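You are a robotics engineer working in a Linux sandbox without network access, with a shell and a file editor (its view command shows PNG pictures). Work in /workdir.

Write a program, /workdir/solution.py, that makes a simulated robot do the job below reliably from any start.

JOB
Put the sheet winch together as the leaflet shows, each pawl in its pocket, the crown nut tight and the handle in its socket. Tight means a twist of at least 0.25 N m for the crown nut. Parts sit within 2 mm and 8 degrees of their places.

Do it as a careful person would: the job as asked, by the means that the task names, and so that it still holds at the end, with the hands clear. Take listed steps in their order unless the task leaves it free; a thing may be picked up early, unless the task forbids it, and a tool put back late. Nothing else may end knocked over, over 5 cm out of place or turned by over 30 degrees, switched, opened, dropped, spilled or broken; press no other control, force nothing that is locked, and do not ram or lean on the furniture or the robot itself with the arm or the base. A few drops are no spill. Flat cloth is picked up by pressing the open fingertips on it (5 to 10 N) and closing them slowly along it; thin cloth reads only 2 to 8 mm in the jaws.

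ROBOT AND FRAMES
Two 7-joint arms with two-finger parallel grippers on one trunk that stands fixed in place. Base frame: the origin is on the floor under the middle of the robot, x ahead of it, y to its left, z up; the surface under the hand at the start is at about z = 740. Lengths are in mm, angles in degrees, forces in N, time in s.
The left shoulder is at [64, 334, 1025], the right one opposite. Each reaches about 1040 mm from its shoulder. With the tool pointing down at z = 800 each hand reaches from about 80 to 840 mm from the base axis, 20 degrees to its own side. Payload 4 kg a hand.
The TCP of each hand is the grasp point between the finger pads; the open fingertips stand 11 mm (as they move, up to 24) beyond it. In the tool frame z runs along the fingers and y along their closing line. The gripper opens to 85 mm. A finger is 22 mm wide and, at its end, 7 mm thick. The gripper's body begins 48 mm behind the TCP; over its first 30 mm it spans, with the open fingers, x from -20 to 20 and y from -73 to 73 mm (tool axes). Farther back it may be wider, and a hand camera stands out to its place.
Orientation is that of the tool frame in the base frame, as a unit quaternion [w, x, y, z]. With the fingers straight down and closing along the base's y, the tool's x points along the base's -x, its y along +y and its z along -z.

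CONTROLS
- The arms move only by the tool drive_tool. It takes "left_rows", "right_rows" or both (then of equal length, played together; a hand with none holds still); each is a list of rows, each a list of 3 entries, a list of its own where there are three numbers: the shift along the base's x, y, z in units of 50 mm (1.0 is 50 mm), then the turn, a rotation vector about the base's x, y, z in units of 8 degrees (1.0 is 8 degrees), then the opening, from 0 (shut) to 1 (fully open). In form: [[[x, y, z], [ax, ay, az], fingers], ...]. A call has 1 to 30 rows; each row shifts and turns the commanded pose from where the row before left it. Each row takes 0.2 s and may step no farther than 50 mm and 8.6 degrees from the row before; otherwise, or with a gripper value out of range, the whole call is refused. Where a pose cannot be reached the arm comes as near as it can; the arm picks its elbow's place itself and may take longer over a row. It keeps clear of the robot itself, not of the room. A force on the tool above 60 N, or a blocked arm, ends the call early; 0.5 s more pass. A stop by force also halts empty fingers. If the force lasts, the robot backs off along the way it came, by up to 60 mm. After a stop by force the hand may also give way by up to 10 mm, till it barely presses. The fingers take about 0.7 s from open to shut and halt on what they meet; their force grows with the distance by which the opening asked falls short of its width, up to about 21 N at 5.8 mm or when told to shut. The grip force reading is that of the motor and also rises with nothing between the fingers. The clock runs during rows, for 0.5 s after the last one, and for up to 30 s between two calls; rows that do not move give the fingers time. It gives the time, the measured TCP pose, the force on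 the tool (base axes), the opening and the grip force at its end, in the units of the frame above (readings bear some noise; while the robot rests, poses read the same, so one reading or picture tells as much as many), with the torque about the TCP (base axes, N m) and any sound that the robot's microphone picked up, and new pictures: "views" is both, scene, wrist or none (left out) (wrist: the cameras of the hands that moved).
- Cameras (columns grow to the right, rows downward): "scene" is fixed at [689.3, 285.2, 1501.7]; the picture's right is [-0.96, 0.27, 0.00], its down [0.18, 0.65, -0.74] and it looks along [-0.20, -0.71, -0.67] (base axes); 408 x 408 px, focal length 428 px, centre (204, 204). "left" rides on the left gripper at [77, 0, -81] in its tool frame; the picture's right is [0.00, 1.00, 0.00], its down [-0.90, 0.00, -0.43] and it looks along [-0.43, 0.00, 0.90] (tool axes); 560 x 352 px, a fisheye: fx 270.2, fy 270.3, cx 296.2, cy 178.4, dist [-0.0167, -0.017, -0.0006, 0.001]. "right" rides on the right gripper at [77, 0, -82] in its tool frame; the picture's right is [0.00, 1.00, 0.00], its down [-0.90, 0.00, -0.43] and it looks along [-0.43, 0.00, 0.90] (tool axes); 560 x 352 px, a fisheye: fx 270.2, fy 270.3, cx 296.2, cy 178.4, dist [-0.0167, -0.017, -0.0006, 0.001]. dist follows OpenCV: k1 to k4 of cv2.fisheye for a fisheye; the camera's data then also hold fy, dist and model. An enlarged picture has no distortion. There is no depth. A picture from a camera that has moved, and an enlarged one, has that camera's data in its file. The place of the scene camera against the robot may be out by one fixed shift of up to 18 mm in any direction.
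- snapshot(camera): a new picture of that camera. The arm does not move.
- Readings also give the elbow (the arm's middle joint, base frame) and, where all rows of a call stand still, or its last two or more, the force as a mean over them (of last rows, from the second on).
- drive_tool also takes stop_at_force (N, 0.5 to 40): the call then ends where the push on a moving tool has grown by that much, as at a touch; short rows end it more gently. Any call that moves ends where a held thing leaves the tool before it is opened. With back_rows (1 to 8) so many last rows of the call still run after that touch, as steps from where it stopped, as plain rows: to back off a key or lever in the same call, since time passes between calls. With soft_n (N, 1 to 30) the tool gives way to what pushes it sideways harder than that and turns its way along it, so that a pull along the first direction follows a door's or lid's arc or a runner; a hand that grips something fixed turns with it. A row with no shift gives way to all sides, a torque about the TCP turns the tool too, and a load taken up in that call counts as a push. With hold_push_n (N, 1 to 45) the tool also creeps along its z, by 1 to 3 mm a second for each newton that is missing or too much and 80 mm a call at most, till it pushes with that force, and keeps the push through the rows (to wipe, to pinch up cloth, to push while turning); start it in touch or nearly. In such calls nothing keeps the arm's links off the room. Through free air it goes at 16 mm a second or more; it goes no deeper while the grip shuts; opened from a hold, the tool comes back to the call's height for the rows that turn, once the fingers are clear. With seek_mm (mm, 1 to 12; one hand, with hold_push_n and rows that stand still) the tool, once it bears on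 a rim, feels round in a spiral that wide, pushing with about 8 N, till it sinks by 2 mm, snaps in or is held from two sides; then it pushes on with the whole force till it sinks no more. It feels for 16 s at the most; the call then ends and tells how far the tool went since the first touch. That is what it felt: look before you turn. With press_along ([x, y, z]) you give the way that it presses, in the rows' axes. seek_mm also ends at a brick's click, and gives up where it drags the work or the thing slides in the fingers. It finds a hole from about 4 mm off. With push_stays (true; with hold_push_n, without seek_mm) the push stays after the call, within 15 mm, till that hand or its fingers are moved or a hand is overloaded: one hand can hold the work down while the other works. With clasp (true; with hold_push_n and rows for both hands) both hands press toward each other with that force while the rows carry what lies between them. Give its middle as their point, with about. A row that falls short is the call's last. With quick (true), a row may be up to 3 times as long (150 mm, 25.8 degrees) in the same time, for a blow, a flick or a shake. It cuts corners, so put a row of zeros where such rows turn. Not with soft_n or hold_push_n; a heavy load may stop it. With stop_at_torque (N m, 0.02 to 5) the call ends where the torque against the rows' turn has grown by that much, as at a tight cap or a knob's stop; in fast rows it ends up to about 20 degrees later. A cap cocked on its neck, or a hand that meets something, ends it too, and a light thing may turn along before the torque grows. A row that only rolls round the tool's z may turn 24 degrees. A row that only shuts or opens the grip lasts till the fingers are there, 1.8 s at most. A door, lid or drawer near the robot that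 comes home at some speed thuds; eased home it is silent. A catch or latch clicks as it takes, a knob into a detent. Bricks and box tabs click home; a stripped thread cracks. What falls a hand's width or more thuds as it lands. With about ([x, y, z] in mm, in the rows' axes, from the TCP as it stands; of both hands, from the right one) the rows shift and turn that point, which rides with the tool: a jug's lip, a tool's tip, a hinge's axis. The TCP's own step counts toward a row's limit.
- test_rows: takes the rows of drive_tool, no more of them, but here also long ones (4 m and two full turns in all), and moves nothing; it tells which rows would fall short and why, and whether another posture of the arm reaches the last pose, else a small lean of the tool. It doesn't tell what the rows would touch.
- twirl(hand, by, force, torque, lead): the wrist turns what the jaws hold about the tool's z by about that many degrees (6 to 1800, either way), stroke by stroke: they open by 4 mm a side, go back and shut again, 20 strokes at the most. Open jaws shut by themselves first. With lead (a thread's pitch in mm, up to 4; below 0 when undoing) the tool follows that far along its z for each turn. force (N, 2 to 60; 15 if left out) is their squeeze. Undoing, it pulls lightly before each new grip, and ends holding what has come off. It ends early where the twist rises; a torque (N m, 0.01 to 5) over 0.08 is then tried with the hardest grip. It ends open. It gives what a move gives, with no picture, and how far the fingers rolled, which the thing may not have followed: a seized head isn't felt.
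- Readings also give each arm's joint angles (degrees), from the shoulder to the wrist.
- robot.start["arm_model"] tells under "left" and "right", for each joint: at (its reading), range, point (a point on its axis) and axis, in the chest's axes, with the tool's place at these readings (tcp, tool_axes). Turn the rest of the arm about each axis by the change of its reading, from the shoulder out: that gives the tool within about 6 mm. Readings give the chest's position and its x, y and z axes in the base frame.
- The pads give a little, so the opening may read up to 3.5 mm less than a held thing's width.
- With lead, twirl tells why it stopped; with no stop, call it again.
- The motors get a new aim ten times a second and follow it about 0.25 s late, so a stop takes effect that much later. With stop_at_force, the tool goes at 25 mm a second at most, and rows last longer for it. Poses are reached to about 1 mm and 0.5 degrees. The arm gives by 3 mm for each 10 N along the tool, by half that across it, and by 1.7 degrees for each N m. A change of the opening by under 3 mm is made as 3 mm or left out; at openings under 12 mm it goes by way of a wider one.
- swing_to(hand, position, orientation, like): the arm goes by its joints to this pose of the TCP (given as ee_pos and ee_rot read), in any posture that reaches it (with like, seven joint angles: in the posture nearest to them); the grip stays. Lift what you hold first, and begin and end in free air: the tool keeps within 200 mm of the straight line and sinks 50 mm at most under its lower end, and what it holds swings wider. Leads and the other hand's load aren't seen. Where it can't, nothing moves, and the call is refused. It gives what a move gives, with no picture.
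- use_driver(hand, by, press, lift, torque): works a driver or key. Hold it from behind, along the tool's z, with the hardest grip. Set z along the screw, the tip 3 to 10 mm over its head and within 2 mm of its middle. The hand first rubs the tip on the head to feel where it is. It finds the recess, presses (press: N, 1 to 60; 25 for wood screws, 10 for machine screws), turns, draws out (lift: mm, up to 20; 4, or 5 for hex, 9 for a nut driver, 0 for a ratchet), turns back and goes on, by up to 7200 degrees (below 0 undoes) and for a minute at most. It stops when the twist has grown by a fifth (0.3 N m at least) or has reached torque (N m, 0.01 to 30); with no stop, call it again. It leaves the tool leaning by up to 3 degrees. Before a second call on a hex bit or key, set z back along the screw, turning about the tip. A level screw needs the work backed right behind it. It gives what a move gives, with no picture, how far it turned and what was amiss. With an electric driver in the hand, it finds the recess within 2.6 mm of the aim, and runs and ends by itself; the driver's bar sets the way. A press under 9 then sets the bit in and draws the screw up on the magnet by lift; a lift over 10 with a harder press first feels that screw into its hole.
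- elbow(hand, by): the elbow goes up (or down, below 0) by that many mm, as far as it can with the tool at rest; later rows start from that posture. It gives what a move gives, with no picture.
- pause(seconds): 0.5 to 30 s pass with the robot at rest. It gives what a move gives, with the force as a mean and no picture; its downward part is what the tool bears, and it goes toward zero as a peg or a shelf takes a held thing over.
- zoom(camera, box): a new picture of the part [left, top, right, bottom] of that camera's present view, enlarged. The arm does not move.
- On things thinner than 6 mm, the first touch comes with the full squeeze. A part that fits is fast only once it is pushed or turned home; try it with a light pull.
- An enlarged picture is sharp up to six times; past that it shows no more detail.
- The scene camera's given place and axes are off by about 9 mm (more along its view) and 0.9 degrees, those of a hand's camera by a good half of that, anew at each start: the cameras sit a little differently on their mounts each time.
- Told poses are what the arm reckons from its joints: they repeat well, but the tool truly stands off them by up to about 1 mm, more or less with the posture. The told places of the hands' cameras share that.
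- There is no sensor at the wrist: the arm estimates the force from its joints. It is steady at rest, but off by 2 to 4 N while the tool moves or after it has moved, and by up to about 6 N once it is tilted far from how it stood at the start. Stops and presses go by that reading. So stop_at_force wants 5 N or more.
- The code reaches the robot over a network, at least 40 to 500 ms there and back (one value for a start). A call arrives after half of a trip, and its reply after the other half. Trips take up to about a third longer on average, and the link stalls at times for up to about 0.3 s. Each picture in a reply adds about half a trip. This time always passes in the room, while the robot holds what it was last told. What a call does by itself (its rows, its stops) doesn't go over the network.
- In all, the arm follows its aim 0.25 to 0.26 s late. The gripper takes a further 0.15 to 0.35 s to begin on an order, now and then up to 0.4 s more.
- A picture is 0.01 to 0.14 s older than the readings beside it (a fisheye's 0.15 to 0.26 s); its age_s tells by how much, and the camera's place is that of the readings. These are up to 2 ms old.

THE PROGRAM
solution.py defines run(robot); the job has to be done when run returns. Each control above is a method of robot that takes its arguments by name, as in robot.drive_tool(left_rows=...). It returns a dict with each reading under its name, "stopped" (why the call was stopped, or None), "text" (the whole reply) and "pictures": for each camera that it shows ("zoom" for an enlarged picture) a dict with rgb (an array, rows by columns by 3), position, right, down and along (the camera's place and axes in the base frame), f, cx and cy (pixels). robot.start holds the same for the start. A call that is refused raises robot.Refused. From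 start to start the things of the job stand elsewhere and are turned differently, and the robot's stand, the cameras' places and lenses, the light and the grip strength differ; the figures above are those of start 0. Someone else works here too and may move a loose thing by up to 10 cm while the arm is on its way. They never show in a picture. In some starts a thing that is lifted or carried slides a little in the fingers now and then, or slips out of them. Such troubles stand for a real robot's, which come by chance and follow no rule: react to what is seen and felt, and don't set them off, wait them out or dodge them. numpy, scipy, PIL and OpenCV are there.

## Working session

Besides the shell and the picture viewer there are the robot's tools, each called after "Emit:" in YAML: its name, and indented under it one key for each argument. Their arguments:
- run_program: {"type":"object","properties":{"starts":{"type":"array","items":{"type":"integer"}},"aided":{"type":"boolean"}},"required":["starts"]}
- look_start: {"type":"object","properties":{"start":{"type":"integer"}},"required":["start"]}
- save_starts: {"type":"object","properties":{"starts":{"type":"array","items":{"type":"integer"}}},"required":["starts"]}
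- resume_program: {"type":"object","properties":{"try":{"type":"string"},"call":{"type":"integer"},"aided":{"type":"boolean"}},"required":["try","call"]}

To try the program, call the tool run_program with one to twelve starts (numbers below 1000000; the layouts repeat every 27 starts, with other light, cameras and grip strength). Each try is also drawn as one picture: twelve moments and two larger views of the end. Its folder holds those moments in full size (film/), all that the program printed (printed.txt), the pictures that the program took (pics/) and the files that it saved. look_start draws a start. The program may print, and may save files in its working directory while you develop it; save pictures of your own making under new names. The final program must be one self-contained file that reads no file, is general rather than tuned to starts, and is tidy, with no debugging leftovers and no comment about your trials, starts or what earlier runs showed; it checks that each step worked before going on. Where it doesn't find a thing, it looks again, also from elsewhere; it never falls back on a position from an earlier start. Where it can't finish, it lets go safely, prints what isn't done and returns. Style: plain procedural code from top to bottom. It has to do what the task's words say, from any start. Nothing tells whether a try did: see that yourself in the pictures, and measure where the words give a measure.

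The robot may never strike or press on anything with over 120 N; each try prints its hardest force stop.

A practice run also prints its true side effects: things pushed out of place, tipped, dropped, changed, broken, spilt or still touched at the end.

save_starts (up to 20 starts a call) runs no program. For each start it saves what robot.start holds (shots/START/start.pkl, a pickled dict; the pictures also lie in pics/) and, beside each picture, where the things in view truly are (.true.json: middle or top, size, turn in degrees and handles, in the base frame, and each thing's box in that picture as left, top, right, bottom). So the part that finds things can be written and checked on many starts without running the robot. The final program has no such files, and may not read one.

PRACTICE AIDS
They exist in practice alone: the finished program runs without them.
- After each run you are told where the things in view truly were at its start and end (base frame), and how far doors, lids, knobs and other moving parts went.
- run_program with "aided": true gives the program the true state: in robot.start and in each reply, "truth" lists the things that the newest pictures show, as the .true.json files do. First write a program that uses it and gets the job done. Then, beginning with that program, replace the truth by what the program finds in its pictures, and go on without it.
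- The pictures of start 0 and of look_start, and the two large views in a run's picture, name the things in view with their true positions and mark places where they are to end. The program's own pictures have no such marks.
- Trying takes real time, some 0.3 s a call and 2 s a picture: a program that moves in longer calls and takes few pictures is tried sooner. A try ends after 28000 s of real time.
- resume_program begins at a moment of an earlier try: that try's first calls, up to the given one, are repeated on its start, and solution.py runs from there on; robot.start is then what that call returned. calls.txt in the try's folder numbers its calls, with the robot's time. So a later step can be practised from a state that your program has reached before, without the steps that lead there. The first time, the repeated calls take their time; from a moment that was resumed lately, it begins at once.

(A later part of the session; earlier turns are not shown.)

```bash
cd /workdir && cat dev/s8_work.py
```

```text
# ---------------------------------------------------------------- picking and putting

CONFIRMED, TRUST = 0.19, 0.012


def around(thing, pose, margin):
    return (moved(pose, thing.kind.hull)[:, None] + margin * sphere(12)).reshape(-1, 3)


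def back_off(job, hand, opening):
    set_fingers(job, hand, opening)
    play(job, hand, rows_along(hand, [drawn_back(hand.tool, RETREAT)], 10) + still(hand, 2))


def pick_up(job, thing, plan):
    """Look at the thing from close by, grip it and lift it clear."""
    hand, kind = plan.hand, thing.kind
    calibrate(job, hand)
    hand.opening, tool = opening_for(plan.width), plan.pose @ plan.grasp
    travel(job, hand, drawn_back(tool, APPROACH), [tool])
    view = look(job, hand, around(thing, plan.pose, 12))
    pose, score = best_fit(kind.shape, plan.pose, [view], covers_of(job, thing), 3, (5, 5, 0.3, 0.6, 0.6, 5), 4, TRUST)
    DEBUG("view", "pick", view, kind, pose, score, plan.pose, job, None)  # DEV
    rise = rise_to_clear(job, thing, pose)
    lose(thing)
    hand.shunned.append(tool)
    if score < CONFIRMED:
        raise Trouble("the %s is not where it was" % kind.name)
    tool = pose @ plan.grasp
    if creep(job, hand, [drawn_back(tool, 45), tool], force=10) < 3:
        set_fingers(job, hand, 0)
    DEBUG("grip", hand.width, plan.width, hand.tool[:3, 3] - tool[:3, 3])  # DEV
    if not -4 < hand.width - plan.width < 2:
        back_off(job, hand, opening_for(plan.width))
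        raise Trouble("the %s was not gripped" % kind.name)
    hand.shunned.pop()
    hand.load, hand.hold, hand.grip_width = thing, inverse(hand.tool) @ pose, plan.width
    if creep(job, hand, [frame(rise * Z) @ hand.tool], force=18) > 5:
        creep(job, hand, [tool])
        hand.load = None
        hand.shunned.append(tool)
        back_off(job, hand, opening_for(plan.width))
        raise Trouble("the %s does not come up" % kind.name)


def align(job, view, covers, point):
    """Move the view so that the base shows where it is known to be. Gives the shift that this makes at a point."""
    pose, score = refine(job.base.kind.shape, job.base.pose, [view], covers, 1.5, (1, 1, 1, 0.1, 0.1, 0.1))
    correction = job.base.pose @ inverse(pose)
    shift = moved(correction, point) - point
    DEBUG("align", shift, score)  # DEV
    if score < FOUND or size(shift) > 4:
        return np.zeros(3)
    view.pose = correction @ view.pose
    return shift


def true_up(job, hand, covers):
    """See from the base where the hand truly is."""
    view = look(job, hand, moved(job.base.pose, grid_of((-70, 70), (-70, 70)) + 20 * Z))
    shift = align(job, view, covers_of(job, job.base) + covers, hand.tool[:3, 3])
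    hand.offset, hand.tool = hand.offset + shift, frame(shift) @ hand.tool


def slid_poses(hand, view):
    """Likely poses of a load that has slid or swung between the pads."""
    shape, pad = hand.load.kind.shape, frame((finger_reach(hand.grip_width) - 5) * Z)
    xx, xy, yy = cv2.split(view.energy)
    headings = cv2.GaussianBlur(np.dstack([xx - yy, 2 * xy]) / (xx + yy + 40)[..., None], (0, 0), view.f / 130)
    shifts, peaks = grid_of(np.arange(-18, 19, 1.5), np.arange(-18, 19, 1.5)) @ hand.tool[:3, [0, 2]].T, []
    for pose in hand.tool @ pad @ spun(times(range(-120, 121, 4), Y)) @ inverse(pad) @ hand.hold:
        index = showing(view, shape, pose, [])
        points = moved(pose, shape.points[index])
        angle = 2 * np.radians(bearing(project(view, moved(pose, (shape.points + shape.along)[index])) - project(view, points)))
        wanted = -np.c_[np.cos(angle), np.sin(angle)] * shape.length[index, None] / (shape.length[index].sum() + 60)
        merit = np.einsum("sni,ni->s", pick_pixels(headings, project(view, points + shifts[:, None])), wanted)
        peaks.append((merit.max(), frame(shifts[merit.argmax()]) @ pose))
    return [pose for _, pose in sorted(peaks, key=lambda peak: -peak[0])[:10]]


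def measure_hold(job, hand):
    """See how the load sits in the fingers. Tells whether it could be made out."""
    thing, pose, covers = hand.load, hand.tool @ hand.hold, covers_of(job)
    view = look(job, hand, around(thing, pose, 12))
    fit, score = best_fit(thing.kind.shape, pose, [view], covers, 3, (1.5, 1.5, 1.5, 2, 2, 2), 5, TRUST)
    DEBUG("view", "held", view, thing.kind, fit, score, pose, job, hand)  # DEV
    if score < FOUND + 0.15:
        view = look(job, hand, around(thing, pose, 15 + thing.kind.shape.radius / 2))
        slid, better = max((best_fit(thing.kind.shape, guess, [view], covers, 2, LOOSE, 1) for guess in slid_poses(hand, view)),
                           key=lambda result: result[1] - TRUST * abs(hand.tool[:3, 1] @ (result[0] - pose)[:3, 3]))
        DEBUG("view", "slid", view, thing.kind, slid, better, pose, job, hand)  # DEV
        if better > max(score + 0.08, FOUND):
            fit, score = slid, better
    if score > CONFIRMED:
        hand.hold = inverse(hand.tool) @ fit
    return score > CONFIRMED


def load_shows(job, hand, tool):
    """Whether most of the load would be in sight of the camera at a tool pose."""
    return in_sight((tool @ CAMERA)[:3, 3], moved(tool @ hand.hold, hand.load.kind.hull), covers_of(job)).mean() > 0.4


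def hold_over(job, hand, places, place):
    """Bring the load over one of the places, or just beside it, and check its hold there. Gives that place and the tool
    poses over it and at it."""
    for looks in range(4):
        tool = places.poses[place] @ inverse(hand.hold)
        if looks and (size(tool[:3, 3] - aim[:3, 3]) > 5 or size(turn_vector(tool[:3, :3] @ aim[:3, :3].T)) > 5):
            place = plan_put(job, hand, places, place)
            if place is None:
                break
            tool = places.poses[place] @ inverse(hand.hold)
        elif looks:
            return place, frame(places.rises[place] * Z) @ tool, tool
        aim, over = tool, frame(places.rises[place] * Z) @ tool
        stops = frame(times([0, -35, 35], over[:3, 1] * [1, 1, 0])) @ over
        unclear = [not load_shows(job, hand, over) or hand.load.kind.name == "handle", 0.4, 0.4]
        stops = stops[np.argsort(strain(hand, stops) + 9 * np.array(unclear))]
        travel(job, hand, next((stop for stop in stops if route(job, hand, stop)), over), [over, tool])
        if not measure_hold(job, hand) and places.exact:
            break
        if places.exact:
            true_up(job, hand, [(hand.load.kind.shape, hand.tool @ hand.hold)])
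    hand.shunned.append(aim)
    raise Trouble("the %s sits badly in the fingers" % hand.load.kind.name)


def release(job, hand):
    """Let go, opening wide if there is room for that, and draw back."""
    thing, hand.load, opening = hand.load, None, min(hand.grip_width + 30, OPEN)
    if (gap(hand_space(hand.grip_width, opening, RETREAT), moved(inverse(hand.tool), cloud(located(job)))).min() < 3
            or moved(hand.tool, gripper(round(opening)).points)[:, 2].min() < job.table + 3):
        opening = opening_for(hand.grip_width)
    thing.pose = hand.tool @ hand.hold
    back_off(job, hand, opening)


def put_down(job, hand, places, place):
    thing = hand.load
    creep(job, hand, hold_over(job, hand, places, place)[1:], step=4, force=6)
    release(job, hand)
    search_round(job, middle_of(thing))


def move_aside(job, thing):
    """Lay a thing on a free spot, as upright as can be, and see what it has left behind. Tells whether there is a way
    to do so."""
    places = free_places(job, thing)
    plan = plan_carry(job, thing, places) if len(places.poses) else None
    if plan:
        spot = middle_of(thing)
        pick_up(job, thing, plan)
        put_down(job, plan.hand, places, plan.place)
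        search_round(job, spot)
    return bool(plan)


def lies_at(kind, pose, place, slack):
    """Whether a pose is that place, give or take slack mm, and three times as many degrees."""
    off = inverse(place) @ pose
    askew = angle_between(off[:3, 2], Z) if kind.round else size(turn_vector(off[:3, :3]))
    return size(off[:2, 3]) < slack and abs(off[2, 3]) < slack and askew < 3 * slack


def insert(job, hand, places, place):
    """Lower the load into its place, feeling for the way in where it catches; let it go if it is seen to be in.
    Gives the place."""
    for _ in range(3):
        place, over, tool = hold_over(job, hand, places, place)
        creep(job, hand, [over, tool], step=4, force=7)
        for _ in range(2):
            if hand.tool[2, 3] - tool[2, 3] > 2.5:
                DEBUG("lowered", hand.tool[:3, 3] - tool[:3, 3])  # DEV
                play(job, hand, still(hand, 3), hold_push_n=8, seek_mm=3, press_along=[0, 0, -1])
                creep(job, hand, [frame((tool[2, 3] - hand.tool[2, 3]) * Z) @ hand.tool], step=4, force=9)
        if load_shows(job, hand, hand.tool):
            measure_hold(job, hand)
        DEBUG("lowered", (hand.tool @ hand.hold - places.poses[place])[:3, 3])  # DEV
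        if lies_at(hand.load.kind, hand.tool @ hand.hold, places.poses[place], 3.5):
            release(job, hand)
            return place
        creep(job, hand, [frame((over[2, 3] - hand.tool[2, 3]) * Z) @ hand.tool], force=20)
    raise Trouble("the %s does not go in" % hand.load.kind.name)


def sits(job, thing, seat, views):
    """Whether the views show the thing in its seat."""
    pose, score = best_fit(thing.kind.shape, seat, views, covers_of(job, thing), 1 + thing.kind.shape.radius / 30,
                           (0.5, 0.5, 1.5, 2, 2, 2), 6, TRUST)
    DEBUG("view", "seat", views[0], thing.kind, pose, score, seat, job, None)  # DEV
    return score > FOUND and lies_at(thing.kind, pose, seat, 2.3)


def check_seat(job, hand, thing, seat):
    """Look whether the thing sits: with the hand that has put it there, and if in doubt from other sides. If it does
    not, see whether it is elsewhere on the post."""
    thing.pose, thing.fixed = seat, True
    if hand and sits(job, thing, seat, [look(job, hand, around(thing, seat, 10))]):
        return True
    try:
        views = views_round(job, moved(job.base.pose, 80 * Z), 100 + thing.kind.shape.radius, 1.0)
    finally:
        thing.fixed = False
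        lose(thing)
    for view in views:
        align(job, view, covers_of(job, job.base) + [(thing.kind.shape, seat)], seat[:3, 3])
    if sits(job, thing, seat, views):
        thing.pose, thing.fixed = seat, True
        return True
    guesses = [*frame(times(np.arange(0, job.table + 180 - seat[2, 3], 6), Z)) @ seat,
               *seat @ spun(times(np.arange(0, 360, 360 if thing.kind.round else 400 / thing.kind.shape.radius), Z))]
    pose, score = max((best_fit(thing.kind.shape, guess, views, covers_of(job), 5, LOOSE, 2) for guess in guesses),
                      key=lambda fit: fit[1])
    DEBUG("view", "post", views[0], thing.kind, pose, score, seat, job, None)  # DEV
    if score > FOUND + 0.08:
        thing.pose, thing.fixed = pose, lies_at(thing.kind, pose, seat, 2.3)
    return thing.fixed


# ---------------------------------------------------------------- the job

def on_top_of(job, thing):
    """The uppermost of the loose things that lie on this one, or None."""
    below, pile = thing, [thing]
    while True:
        points, eye = cloud([below])[:-1], middle_of(below) + 3000 * Z
        above = [other for other in loose(job, *pile) if in_sight(eye, points, [(other.kind.shape, other.pose)]).mean() < 0.98]
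        if not above:
            return None if below is thing else below
        below = above[0]
        pile.append(below)


def find_parts(job, name):
    """The loose parts of a kind, or none if a lost one turns out to be in the seat. Where things were lost or disturbed
    it looks again, then all over the bench and on the post, and at last under the things that could hide one."""
    def found():
        return [thing for thing in loose(job) if thing.kind.name == name]

    lost = [thing for thing in job.things if thing.pose is None and thing.kind.name == name]
    for thing in lost:
        if thing.last is not None and size(thing.last[:2] - job.seat[:2, 3]) < thing.kind.shape.radius:
            if check_seat(job, None, thing, job.seat):
                return []
    for thing in job.things:
        if thing.pose is None and thing.last is not None:
            spot, thing.last = thing.last, None
            search_round(job, spot)
    if not found():
        survey(job)
    if not found() and check_seat(job, None, next(t for t in job.things if t.pose is None and t.kind.name == name), job.seat):
        return []
    for thing in sorted(loose(job), key=lambda thing: -thing.kind.shape.radius)[:4]:
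        if not found() and thing.pose is not None:
            move_aside(job, on_top_of(job, thing) or thing)
    if not found():
        raise Trouble("no %s was found" % name)
    return found()


def fit_part(job, name):
    """Bring a part to the seat. If none can go there as it lies, make that possible first."""
    for _ in range(5):
        things = sorted(find_parts(job, name), key=lambda thing: size(middle_of(thing) - job.seat[:3, 3]))
        if not things:
            return
        for thing in things:
            places = seat_places(job, thing, job.seat)
            plan = None if on_top_of(job, thing) else plan_carry(job, thing, places)
            if plan:
                break
        if plan:
            pick_up(job, thing, plan)
            if places.final[insert(job, plan.hand, places, plan.place)]:
                if check_seat(job, plan.hand, thing, job.seat):
                    return
                raise Trouble("the %s is not in its seat" % name)
        else:
            tree = cKDTree(cloud(things[:1])[:-1])
            near = [other for other in loose(job, *things) if tree.query(cloud([other]))[0].min() < 50]
            if not any(move_aside(job, on_top_of(job, thing) or thing) for thing in things + near):
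                break
    raise Trouble("there is no way to take hold of the %s" % name)


def clear_base(job):
    """Take away whatever lies on the base, where it would be in the way."""
    for thing in sorted(loose(job), key=lambda thing: -middle_of(thing)[2]):
        if thing.pose is not None and size(cloud([thing])[:, :2] - job.base.pose[:2, 3]).min() < 70:
            move_aside(job, on_top_of(job, thing) or thing)


def tighten_nut(job):
    """Run the nut down its thread until the twist rises, and see that it is down."""
    nut, seat = next(thing for thing in job.things if thing.kind.name == "crown nut"), job.seat @ frame(-THREAD * Z)
    if nut.pose is None or size((nut.pose - seat)[:2, 3]) > 3:
        fit_part(job, "crown nut")
    tools = frame(np.r_[seat[:2, 3], middle_of(nut)[2] - 2.5 + finger_reach(44)], turn(times(range(0, 360, 10), Z)) @ turn(180 * X))
    costs = np.array([strain(hand, tools) + strain(hand, drawn_back(tools, RETREAT)) for hand in job.hands])
    side, turned = np.unravel_index(costs.argmin(), costs.shape)
    hand, tool = job.hands[side], tools[turned]
    calibrate(job, hand)
    hand.opening = opening_for(44)
    travel(job, hand, drawn_back(tool, RETREAT), [tool])
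    if creep(job, hand, [tool]) > 3:
        back_off(job, hand, hand.opening)
        raise Trouble("the fingers do not get round the crown nut")
    for _ in range(4):
        reply = note(job, job.robot.twirl(hand=hand.name, by=720, force=20, torque=NUT_TORQUE, lead=PITCH))
        DEBUG("twirl", reply["stopped"], hand.tool[:3, 3] - tool[:3, 3])  # DEV
        if reply["stopped"]:
            break
    back_off(job, hand, max(hand.width, hand.opening))
    if not check_seat(job, hand, nut, seat) or "rose to the torque" not in str(reply["stopped"]):
        raise Trouble("the crown nut is not tight")


def let_go(job):
    """Lay down whatever a hand still holds: on a free spot, or else gently on what lies below it."""
    for hand in job.hands:
        with suppress(Trouble, job.robot.Refused):
            places = hand.load and free_places(job, hand.load)
            place = plan_put(job, hand, places, None) if places and len(places.poses) else None
            if place is not None:
                put_down(job, hand, places, place)
        with suppress(Trouble, job.robot.Refused):
            if hand.load:
                creep(job, hand, [frame((job.table - hand.tool[2, 3]) * Z) @ hand.tool], force=6)
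                spot = hand.tool[:3, 3]
                release(job, hand)
                search_round(job, spot)


def persist(job, step, *arguments):
    """Try a step until it has worked. Tells whether it has."""
    for attempt in range(10):
        try:
            if attempt % 3 == 2 and job.surveys:
                survey(job)
            step(job, *arguments)
            return True
        except (Trouble, job.robot.Refused) as trouble:
            print("Trying again:", trouble)
            let_go(job)
    return False


def park_hands(job):
    for hand in sorted(job.hands, key=lambda hand: -abs(hand.tool[1, 3])):
        park(job, hand)


NUT_TORQUE, PITCH, THREAD = 0.45, 1.5, 6

SEATS = [*[("pawl", spun(angle * Z) @ frame([33.5, 0, 28])) for angle in (45, -45, 135, -135)],
         *[(name, frame(height * Z)) for name, height in (
             ("spindle", 71), ("thrust washer", 41), ("roller bearing", 45), ("bearing spacer", 67), ("roller bearing", 77),
             ("drum", 34), ("wide-bore jaw", 91), ("stripper ring", 96), ("crown jaw", 107), ("nylon washer", 121),
             ("feeder arm", 125.5), ("crown nut", 134.5 + THREAD))],
         ("handle", frame(168 * Z, turn(-90 * Z)))]


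def assemble(job):
    """Go through the leaflet's steps. Tells what is not done."""
    if not (persist(job, park_hands) and persist(job, find_base) and persist(job, survey)):
        return ["fit the " + name for name, _ in SEATS]
    for number, (name, seat) in enumerate(SEATS):
        later = ["fit the " + name for name, _ in SEATS[number + 1:]]
        DEBUG("step", job, number, name)  # DEV
        job.seat = job.base.pose @ seat
        persist(job, clear_base)
        if not persist(job, fit_part, name):
            return ["fit the " + name] + later
        if name == "crown nut" and not persist(job, tighten_nut):
            return ["tighten the crown nut"] + later
        for hand in job.hands:
            hand.shunned.clear()
    return []


def run(robot):
    kinds, fixtures = make_kinds(), ["base", "racks", "leaflet"]
    things = [SimpleNamespace(kind=kinds[name], pose=None, last=None, fixed=name in fixtures)
              for name in fixtures + [name for name, _ in SEATS]]
    job = SimpleNamespace(robot=robot, hands=[make_hand(robot.start, name) for name in ("left", "right")], things=things,
                          base=things[0], racks=things[1], table=740.0, heading=0.0, surveys=0, seat=None,
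                          chance=np.random.default_rng(0))
    note(job, robot.start)
    undone = assemble(job)
    persist(job, park_hands)
    print("Not done: " + ", ".join(undone) if undone else "The winch is together.")
```

```bash
cd /workdir && cat dev/s5_motion.py dev/s6_find.py
```

```text
# ---------------------------------------------------------------- moving the arms

class Trouble(Exception):
    """A step did not go as it should."""


OPEN = 85.2
AT_EASE = [-60, 12, 0, 83, 0, 85, 0]
CAMERA = frame([76.9, 0, -81.5], turn(-25.49 * Y) @ turn(90 * Z))


def make_hand(start, name):
    model = start["arm_model"][name]
    shoulder, elbow, wrist = np.array(model["point"])[[1, 3, 5]]
    return SimpleNamespace(name=name, shoulder=np.r_[model["point"][0][:2], shoulder[2]] + start["chest position"],
                           links=(size(elbow - shoulder), size(wrist - elbow), size(model["tcp"] - wrist)),
                           roll_sign=-np.sign(np.dot(model["axis"][6], model["tool_axes"][2])),
                           lens=start["pictures"][name], mount=np.eye(4), calibrated=False, offset=np.zeros(3),
                           reading_offset=np.zeros(3), opening=OPEN, load=None, shunned=[])


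def note(job, reply):
    """Take over the readings of a reply."""
    for hand in job.hands:
        axes = Rotation.from_quat(np.roll(reply[hand.name + "_ee_rot"], -1)).as_matrix()
        hand.reading = np.array(reply[hand.name + "_ee_pos"])
        hand.tool = frame(hand.reading + hand.reading_offset + hand.offset, axes)
        hand.width = reply[hand.name + "_gripper_width"]
        hand.joints = np.array(reply[hand.name + "_joint angles"])
        hand.elbow = np.array(reply[hand.name + "_elbow"])
    return reply


def posture(hand, tools):
    """For tool poses, with the elbow on top: the arm's stretch (mm), its three wrist angles and the elbow's place."""
    upper, fore, last = hand.links
    x, y, z, place = np.moveaxis(tools[..., :3, :], -1, 0)
    wrist = place - last * z - hand.shoulder
    stretch, out = size(wrist), unit(wrist)
    side = unit(np.cross(Z, out))
    ahead = np.clip((stretch ** 2 + fore ** 2 - upper ** 2) / (2 * stretch * fore), -1, 1)[..., None]
    forearm = ahead * out - np.sqrt(1 - ahead ** 2) * np.cross(out, side)
    twist = np.degrees(np.arctan2(np.sum(z * side, -1), np.sum(z * np.cross(side, forearm), -1)))
    roll = np.degrees(np.arctan2(np.sum(forearm * y, -1), np.sum(forearm * x, -1)))
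    return stretch, twist, angle_between(forearm, z), roll, hand.shoulder + wrist - fore * forearm


def spare(hand, tools):
    """How far tool poses stay from each limit of the arm: 1 is ample, 0 the least to plan with, -0.5 the stop."""
    stretch, twist, bend, roll, _ = posture(hand, tools)
    return np.array([(hand.links[0] + hand.links[1] - 8 - stretch) / 15, (stretch - 275) / 30, (110 - abs(twist)) / 30,
                     (bend - 15) / 12, (114 - bend) / 6, (166 - abs(roll)) / 20])


def strain(hand, tools):
    """How awkward tool poses are: about 0 at ease, 1 near a limit, infinite beyond; more near poses that failed."""
    left = spare(hand, tools)
    cost = np.where(left.min(0) > 0, np.exp(-np.maximum(left, 0)).sum(0), np.inf)
    for failed in hand.shunned:
        cost = cost + 4 * np.exp(-np.sum(((tools - failed) / [0.7, 0.7, 0.7, 120]) ** 2, (-1, -2)))
    return cost


def glide(hand, start, goal, step):
    """Poses on the straight way to the goal, eased in and out; the tool rolls the way round that its last joint allows."""
    lean = turn_between(start[:3, 2], goal[:3, 2])
    short = bearing((turn(lean) @ start[:3, :3]).T @ goal[:3, 0])
    for roll in (short, short - np.copysign(360, short)):
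        count = int(max(size(goal[:3, 3] - start[:3, 3]), np.hypot(size(lean), roll) * 5.5) / step) + 3
        pace = np.minimum(np.minimum(np.arange(count), np.arange(count)[::-1]) + 0.5, 2)
        share = np.r_[0, np.cumsum(pace)] / pace.sum()
        poses = frame(start[:3, 3] + times(share, goal[:3, 3] - start[:3, 3]),
                      turn(times(share, lean)) @ start[:3, :3] @ turn(times(share * roll, Z)))
        rolls = np.r_[hand.roll_sign * hand.joints[6] if start is hand.tool else 0, posture(hand, poses)[3]]
        if abs(np.unwrap(rolls, period=360)[-1]) < 180 or abs(short) < 10:
            break
    return poses[1:]


def route(job, hand, goal):
    """Corners of a way to a tool pose on which the hand and its load stay clear of everything, or None."""
    def room(poses, floor=0):
        places = swept(poses, points)
        return np.minimum(tree.query(places, distance_upper_bound=23)[0], places[..., 2] - job.table - floor).min(-1)

    def free(first, last, least, floor=0):
        poses = glide(hand, first, last, 14)
        need = np.minimum(least + 0.1 * size(poses[:, :3, 3] - first[:3, 3]), 22)
        return ((spare(hand, poses) > limit).all()
                and all((room(poses[k::5], floor) >= need[k::5]).all() for k in range(min(5, len(poses)))))

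    def ways_out(end):
        aside = np.r_[[[0, 0]], circle(35, corners=8), circle(90, corners=16), circle(180, corners=8)]
        places = end[:3, 3] + [[x, y, z] for z in (0, 30, 60, 100, 150, 220) for x, y in aside]
        swing = bearing(places - hand.shoulder) - bearing(end[:3, 3] - hand.shoulder)
        poses = frame(places, turn(times(swing, Z)) @ end[:3, :3])
        poses = [pose for pose in poses[(spare(hand, poses) > limit + 0.1).all(0)] if room(pose, 85) >= 22]
        least = max(min(room(end), 22) - 3, 0)
        return poses, lru_cache(None)(lambda k: free(end, poses[k], min(least, 8)))

    def connect(first, last, depth):
        (outs, out_free), (ins, in_free) = ways_out(first), ways_out(last)
        pairs = sorted(itertools.product(range(len(outs)), range(len(ins))), key=lambda pair: (
            size(np.diff(np.array([first, outs[pair[0]], ins[pair[1]], last])[:, :3, 3], axis=0)) @ [1.5, 1, 1.5]))
        for tried, (i, j) in enumerate((i, j) for i, j in pairs if out_free(i) and in_free(j)):
            if tried % (1 + tried // 30) == 0 and free(outs[i], ins[j], 22, 75):
                return [first, outs[i], ins[j], last]
        for i, j in job.chance.permutation([(i, j) for i, j in pairs if out_free(i) and in_free(j)])[:4 * depth]:
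            between = connect(outs[i], ins[j], depth - 1)
            if between:
                return [first, *between, last]
        return None

    tree, points = cKDTree(cloud(located(job)), balanced_tree=False), gripper(round(max(hand.width, hand.opening))).points
    if hand.load:
        points = np.r_[points, moved(hand.hold, surface(hand.load.kind.shape, 8))]
    limit = np.minimum(np.minimum(spare(hand, hand.tool), spare(hand, goal)), 0)[:, None] - 0.2
    corners = connect(hand.tool, goal, 1)
    return corners and ([pose for before, pose in zip(corners, corners[1:]) if not np.allclose(before, pose)] or [goal])


def still(hand, count):
    return [[[0, 0, 0], [0, 0, 0], float(hand.opening / OPEN)]] * count


def rows_along(hand, corners, step):
    poses = [hand.tool]
    for corner in corners:
        poses.extend(glide(hand, poses[-1], corner, step))
    return [[((after[:3, 3] - before[:3, 3]) / 50).tolist(), (turn_vector(after[:3, :3] @ before[:3, :3].T) / 8).tolist(),
             float(hand.opening / OPEN)] for before, after in zip(poses, poses[1:])]


def play(job, hand, rows, **options):
    """Run rows and see that the load is still there. Tells why the arm stopped early, if it did."""
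    for first in range(0, len(rows), 30):
        reply = note(job, job.robot.drive_tool(**{hand.name + "_rows": rows[first:first + 30]}, **options))
        if hand.load and ("left the tool" in str(reply["stopped"]) or hand.width < hand.grip_width / 2):
            thing, hand.load = hand.load, None
            thing.last = (hand.tool @ hand.hold)[:3, 3]
            raise Trouble("the %s slipped out of the fingers" % thing.kind.name)
        if reply["stopped"]:
            return reply["stopped"]
    return None


def creep(job, hand, corners, step=5, force=8):
    """Move gently and stop at a touch. Tells how far the tool stays from the end."""
    play(job, hand, rows_along(hand, corners, step) + still(hand, 1), stop_at_force=force)
    return size(hand.tool[:3, 3] - corners[-1][:3, 3])


def set_fingers(job, hand, opening):
    hand.opening = min(opening, OPEN)
    play(job, hand, still(hand, 5))


def try_to_go(job, hand, goal, then=()):
    """Go to a pose round all that is known, if the arm can get there and on to the further poses."""
    if size(posture(hand, hand.tool)[4] - hand.elbow) > 90:
        with suppress(job.robot.Refused):
            note(job, job.robot.elbow(hand=hand.name, by=float(posture(hand, hand.tool)[4][2] - hand.elbow[2] + 10)))
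    corners = route(job, hand, goal)
    DEBUG("route", hand, goal, corners)  # DEV
    if corners is None:
        return False
    trials = (rows_along(hand, [*corners, *then], step) for step in itertools.count(45, 15))
    if "fall short" in job.robot.test_rows(**{hand.name + "_rows": next(rows for rows in trials if len(rows) <= 30)})["text"]:
        return False
    rows = rows_along(hand, corners, 36 if hand.load else 45) + still(hand, 2)
    for row in [] if hand.load or len(corners) < 2 else rows[:len(rows_along(hand, corners[:1], 45))]:
        row[2] = float(np.clip(hand.width / OPEN, 0, 1))
    stopped = play(job, hand, rows)
    if stopped:
        hand.shunned.append(goal)
        raise Trouble("the %s hand was stopped: %s" % (hand.name, stopped))
    return size(hand.tool[:3, 3] - goal[:3, 3]) < 6


def park(job, hand):
    """Bring the hand out to its own side, with the arm at ease."""
    way = turn(np.sign(hand.shoulder[1]) * 60 * Z)
    goal = frame(hand.shoulder + way @ [400, 0, 75], way @ turn(180 * X))
    if size(hand.tool[:3, 3] - goal[:3, 3]) > 20:
        above = [frame(np.r_[hand.tool[:2, 3] + share * (hand.shoulder - hand.tool[:3, 3])[:2], goal[2, 3]], hand.tool[:3, :3])
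                 for share in (0.1, 0.3, -0.2)]
        if not any(try_to_go(job, hand, pose) for pose in [goal, *above]) and hand.tool[2, 3] < job.table + 260:
            raise Trouble("the %s hand cannot get clear" % hand.name)
    if size(hand.tool[:3, 3] - goal[:3, 3]) > 20 or abs(hand.joints - AT_EASE).max() > 45:
        note(job, job.robot.swing_to(hand=hand.name, position=goal[:3, 3].tolist(), like=AT_EASE,
                                     orientation=np.roll(Rotation.from_matrix(goal[:3, :3]).as_quat(), 1).tolist()))


def travel(job, hand, goal, then=()):
    """Bring the tool to a pose, with the other hand out of the way."""
    park(job, next(other for other in job.hands if other is not hand))
    if try_to_go(job, hand, goal, then):
        return
    if abs(hand.joints[2]) > 45:
        park(job, hand)
        if try_to_go(job, hand, goal, then):
            return
    hand.shunned.append([goal, *then][-1])
    raise Trouble("the %s hand cannot get there" % hand.name)


# ---------------------------------------------------------------- taking pictures

def zoom_box(hand, points):
    """The square of the hand's fisheye picture that holds the points."""
    lens, local = hand.lens, moved(inverse(hand.tool @ CAMERA @ hand.mount), points)
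    angle = np.minimum(np.arctan2(size(local[:, :2]), local[:, 2]), 1.4)[:, None]
    angle = angle * np.polyval([*lens["dist"][::-1], 1], angle ** 2)
    limit = np.array(lens["rgb"].shape[1::-1])
    pixels = np.clip(unit(local[:, :2]) * angle * [lens["f"], lens["fy"]] + [lens["cx"], lens["cy"]], 0, limit)
    half = int(np.clip(np.ptp(pixels, axis=0).max() / 2, 55, limit[1] / 2 - 1))
    middle = np.clip((pixels.min(0) + pixels.max(0)) / 2, half, limit - half).astype(int)
    return np.r_[middle - half, middle + half].tolist()


def look(job, hand, points=None):
    """A view of the points, or of all that lies ahead of the fingers. The camera's told place is finer than the
    reading of the tool's pose, so it is taken over."""
    middle = int(hand.lens["cx"])
    boxes = [[middle + left, top, middle + left + 134, top + 134] for left in (-195, -67, 61) for top in (0, 124)]
    view = make_view([job.robot.zoom(camera=hand.name, box=box)["pictures"]["zoom"]
                      for box in (boxes if points is None else [zoom_box(hand, points)])])
    view.told = frame(hand.offset) @ view.pose
    view.pose, hand.tool = view.told @ hand.mount, view.told @ inverse(CAMERA)
    hand.reading_offset = hand.tool[:3, 3] - hand.offset - hand.reading
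    view.covers = [(gripper(round(hand.width)).shape, hand.tool)]
    return view


def go_to_view(job, hand, target, distance, wish, heading=None):
    """Bring the hand's camera to look at a point, as nearly as possible from the wished direction."""
    grid = list(itertools.product(range(0, 360, 20), range(0, 61, 10), range(0, 360, 20)))
    axes = Rotation.from_euler("ZYZ", grid, degrees=True).as_matrix()
    tools = frame(target + distance * axes[:, :, 2], axes @ turn(170 * X)) @ inverse(CAMERA @ hand.mount)
    cost = angle_between(axes[:, :, 2], wish) / 10 + abs(posture(hand, tools)[3]) / 100
    if heading is not None:
        cost += angle_between(tools[:, :3, 1], np.cross(heading, Z)) / 20
    tree, hand.opening = cKDTree(cloud(located(job))[::5]), OPEN
    for _ in range(5):
        total = cost + 2 * strain(hand, tools)
        for tool in tools[np.argsort(total)[:np.isfinite(total).sum()]]:
            if tree.query(moved(tool, gripper(OPEN).points), distance_upper_bound=40)[0].min() > 35:
                with suppress(Trouble):
                    return travel(job, hand, tool)
                break
    raise Trouble("the %s hand cannot look there" % hand.name)


# ---------------------------------------------------------------- finding things

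def grid_of(xs, ys):
    return np.array([[x, y, 0.0] for x in xs for y in ys])


def nearest_hand(job, point):
    return min(job.hands, key=lambda hand: size(hand.shoulder - point) - 120 * hand.calibrated)


def base_in(job, view, area, yaws, cell):
    """The best fit of the base in a view, and its score."""
    kind = job.base.kind
    peaks = rough_poses(kind, resting(kind, [Z], yaws), [(view, trace_edges(view))], area, job.table, cell, 40 * cell)
    fits = [best_fit(kind.shape, pose, [view], covers_of(job, job.base), 6, (30, 30, 5, 1, 1, 3), 6)
            for pose in best_apart(kind, peaks, 4)]
    return max(fits, key=lambda fit: fit[1], default=(None, 0))


def outlooks(job):
    """Wide views: first from the fixed camera, then from the hands all round the robot."""
    height, width = job.robot.start["pictures"]["scene"]["rgb"].shape[:2]
    boxes = np.array([[x, y, x + 0.52, y + 0.52] for x in (0, 0.48) for y in (0, 0.48)]) * [width, height, width, height]
    yield make_view([job.robot.zoom(camera="scene", box=box)["pictures"]["zoom"] for box in boxes.astype(int).tolist()])
    for angle in (0, 30, 60, -30, -60):
        target = turn(angle * Z) @ [620, 0, job.table]
        hand = nearest_hand(job, target)
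        go_to_view(job, hand, target, 480, Z, turn(angle * Z) @ X)
        yield look(job, hand)


def find_base(job):
    """Roughly find the base. The racks beside it tell which of its four sides is the front."""
    def merit(pose):
        return (best_fit(job.racks.kind.shape, pose, [view], [], 10, (9, 9, 9, 1, 1, 2), 4)[1]
                + 0.15 * pose[:2, 0] @ unit(pose[:2, 3]))

    for view in outlooks(job):
        pose, score = base_in(job, view, grid_of(range(0, 1001, 100), range(-1000, 1001, 100)), range(0, 90, 5), 5)
        DEBUG("view", "base", view, job.base.kind, pose, score)  # DEV
        if score > FOUND:
            job.base.pose = job.racks.pose = max(pose @ job.base.kind.twins, key=merit)
            job.heading = bearing(job.base.pose[:3, 0])
            return
    raise Trouble("the winch's base was not found")


def solve_mount(shape, views, fits):
    """How the camera sits against its told place so that all views show the base in one level pose; that pose; and
    the largest disagreement that is left (mm)."""
    def poses(v):
        return frame(v[:3], turn(v[3:6])), frame(v[6:9]) @ fits[0] @ spun(v[9:])

    def misfit(v):
        mount, pose = poses(v)
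        seen = [moved(view.told @ mount @ inverse(view.pose) @ fit, points) for view, fit in zip(views, fits)]
        return np.r_[(seen - moved(pose, points)).ravel(), v[:3] / 15, v[3:6] / 1.5, 3000 * pose[2, :2]]

    points = shape.middle + 70 * np.r_[np.eye(3), -np.eye(3)]
    solution = least_squares(misfit, np.zeros(12))
    return *poses(solution.x), abs(solution.fun[:-8]).max()


def calibrate(job, hand):
    """Measure how the hand's camera sits, from views of the base. The first hand also fixes where the base is."""
    views, fits = [], []
    for angle in () if hand.calibrated else (-90, 0, 90, 45, -45, -120, 120):
        middle = moved(job.base.pose, 55 * Z)
        go_to_view(job, hand, middle, 300, turn(angle * Z) @ unit((hand.shoulder - middle) * [1, 1, 0]) * 0.8 + Z)
        view = look(job, hand, middle + 110 * SIDES)
        pose, score = base_in(job, view, middle + grid_of((-50, 0, 50), (-50, 0, 50)), [job.heading], 2.5)
        DEBUG("view", "calibrate", view, job.base.kind, pose, score)  # DEV
        if score > FOUND:
            views, fits = views[-2:] + [view], fits[-2:] + [pose]
        if len(views) < 3:
            continue
        mount, pose, disagreement = solve_mount(job.base.kind.shape, views, fits)
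        DEBUG("mount", mount[:3, 3], turn_vector(mount[:3, :3]), pose[:3, 3], disagreement)  # DEV
        if disagreement < 1.5:
            if not any(other.calibrated for other in job.hands):
                job.base.pose = job.racks.pose = pose
                job.table, job.heading = pose[2, 3], bearing(pose[:3, 0])
            hand.mount, hand.offset, hand.calibrated = mount, job.base.pose[:3, 3] - pose[:3, 3], True
            hand.tool = frame(hand.offset) @ hand.tool
            break
    if not hand.calibrated:
        raise Trouble("the %s camera does not see the base well" % hand.name)


def review(job, views):
    """Bring the loose things that the views should show up to date; those that are gone count as lost."""
    for thing in loose(job):
        middle, covers = middle_of(thing), covers_of(job, thing)
        if sum(pick_pixels(view.seen, project(view, middle)) and in_sight(view.pose[:3, 3], middle[None], covers + view.covers)[0]
               for view in views) >= 2:
            pose, score = close_fit(job, thing, thing.pose, views, 2)
            DEBUG("review", thing.kind, pose, score, 0)  # DEV
            if score > FOUND:
                thing.pose = pose
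            else:
                lose(thing)


def survey(job):
    """Look over the whole bench, each time from somewhat different places, and find what is missing."""
    shift = turn(137 * job.surveys * Z) @ [70 * bool(job.surveys), 0, 0]
    stations, views = list(moved(job.base.pose, grid_of((-70, 180), (-390, -130, 130, 390)) + shift)), []
    job.surveys += 1
    shares = [(hand, [station for station in stations if nearest_hand(job, station) is hand]) for hand in job.hands]
    for hand, share in sorted(shares, key=lambda pair: size(pair[0].tool[:3, 3] - job.base.pose[:3, 3])):
        while share:
            station = share.pop(int(np.argmin(size(share - hand.tool[:3, 3]))))
            with suppress(Trouble):
                calibrate(job, hand)
                go_to_view(job, hand, station, 400, Z, job.base.pose[:3, 0])
                views.append(look(job, hand))
    review(job, views)
    search(job, views, moved(job.base.pose, grid_of(range(-200, 351, 25), range(-520, 521, 25))), 2 * (job.surveys > 1))


def views_round(job, target, radius, slope):
    """Three views of a spot from different sides."""
    hand, views = nearest_hand(job, target), []
    calibrate(job, hand)
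    for angle in np.array([-100, 0, 100]) + job.chance.uniform(-30, 30):
        go_to_view(job, hand, target, 330, turn(angle * Z) @ unit((hand.shoulder - target) * [1, 1, 0]) * slope + Z)
        views.append(look(job, hand, target + radius * SIDES))
    return views


def search_round(job, spot):
    spot = np.r_[spot[:2], job.table + 15]
    views = views_round(job, spot, 150, 0.5)
    review(job, views)
    search(job, views, spot + grid_of(range(-120, 121, 40), range(-120, 121, 40)), 2)
```

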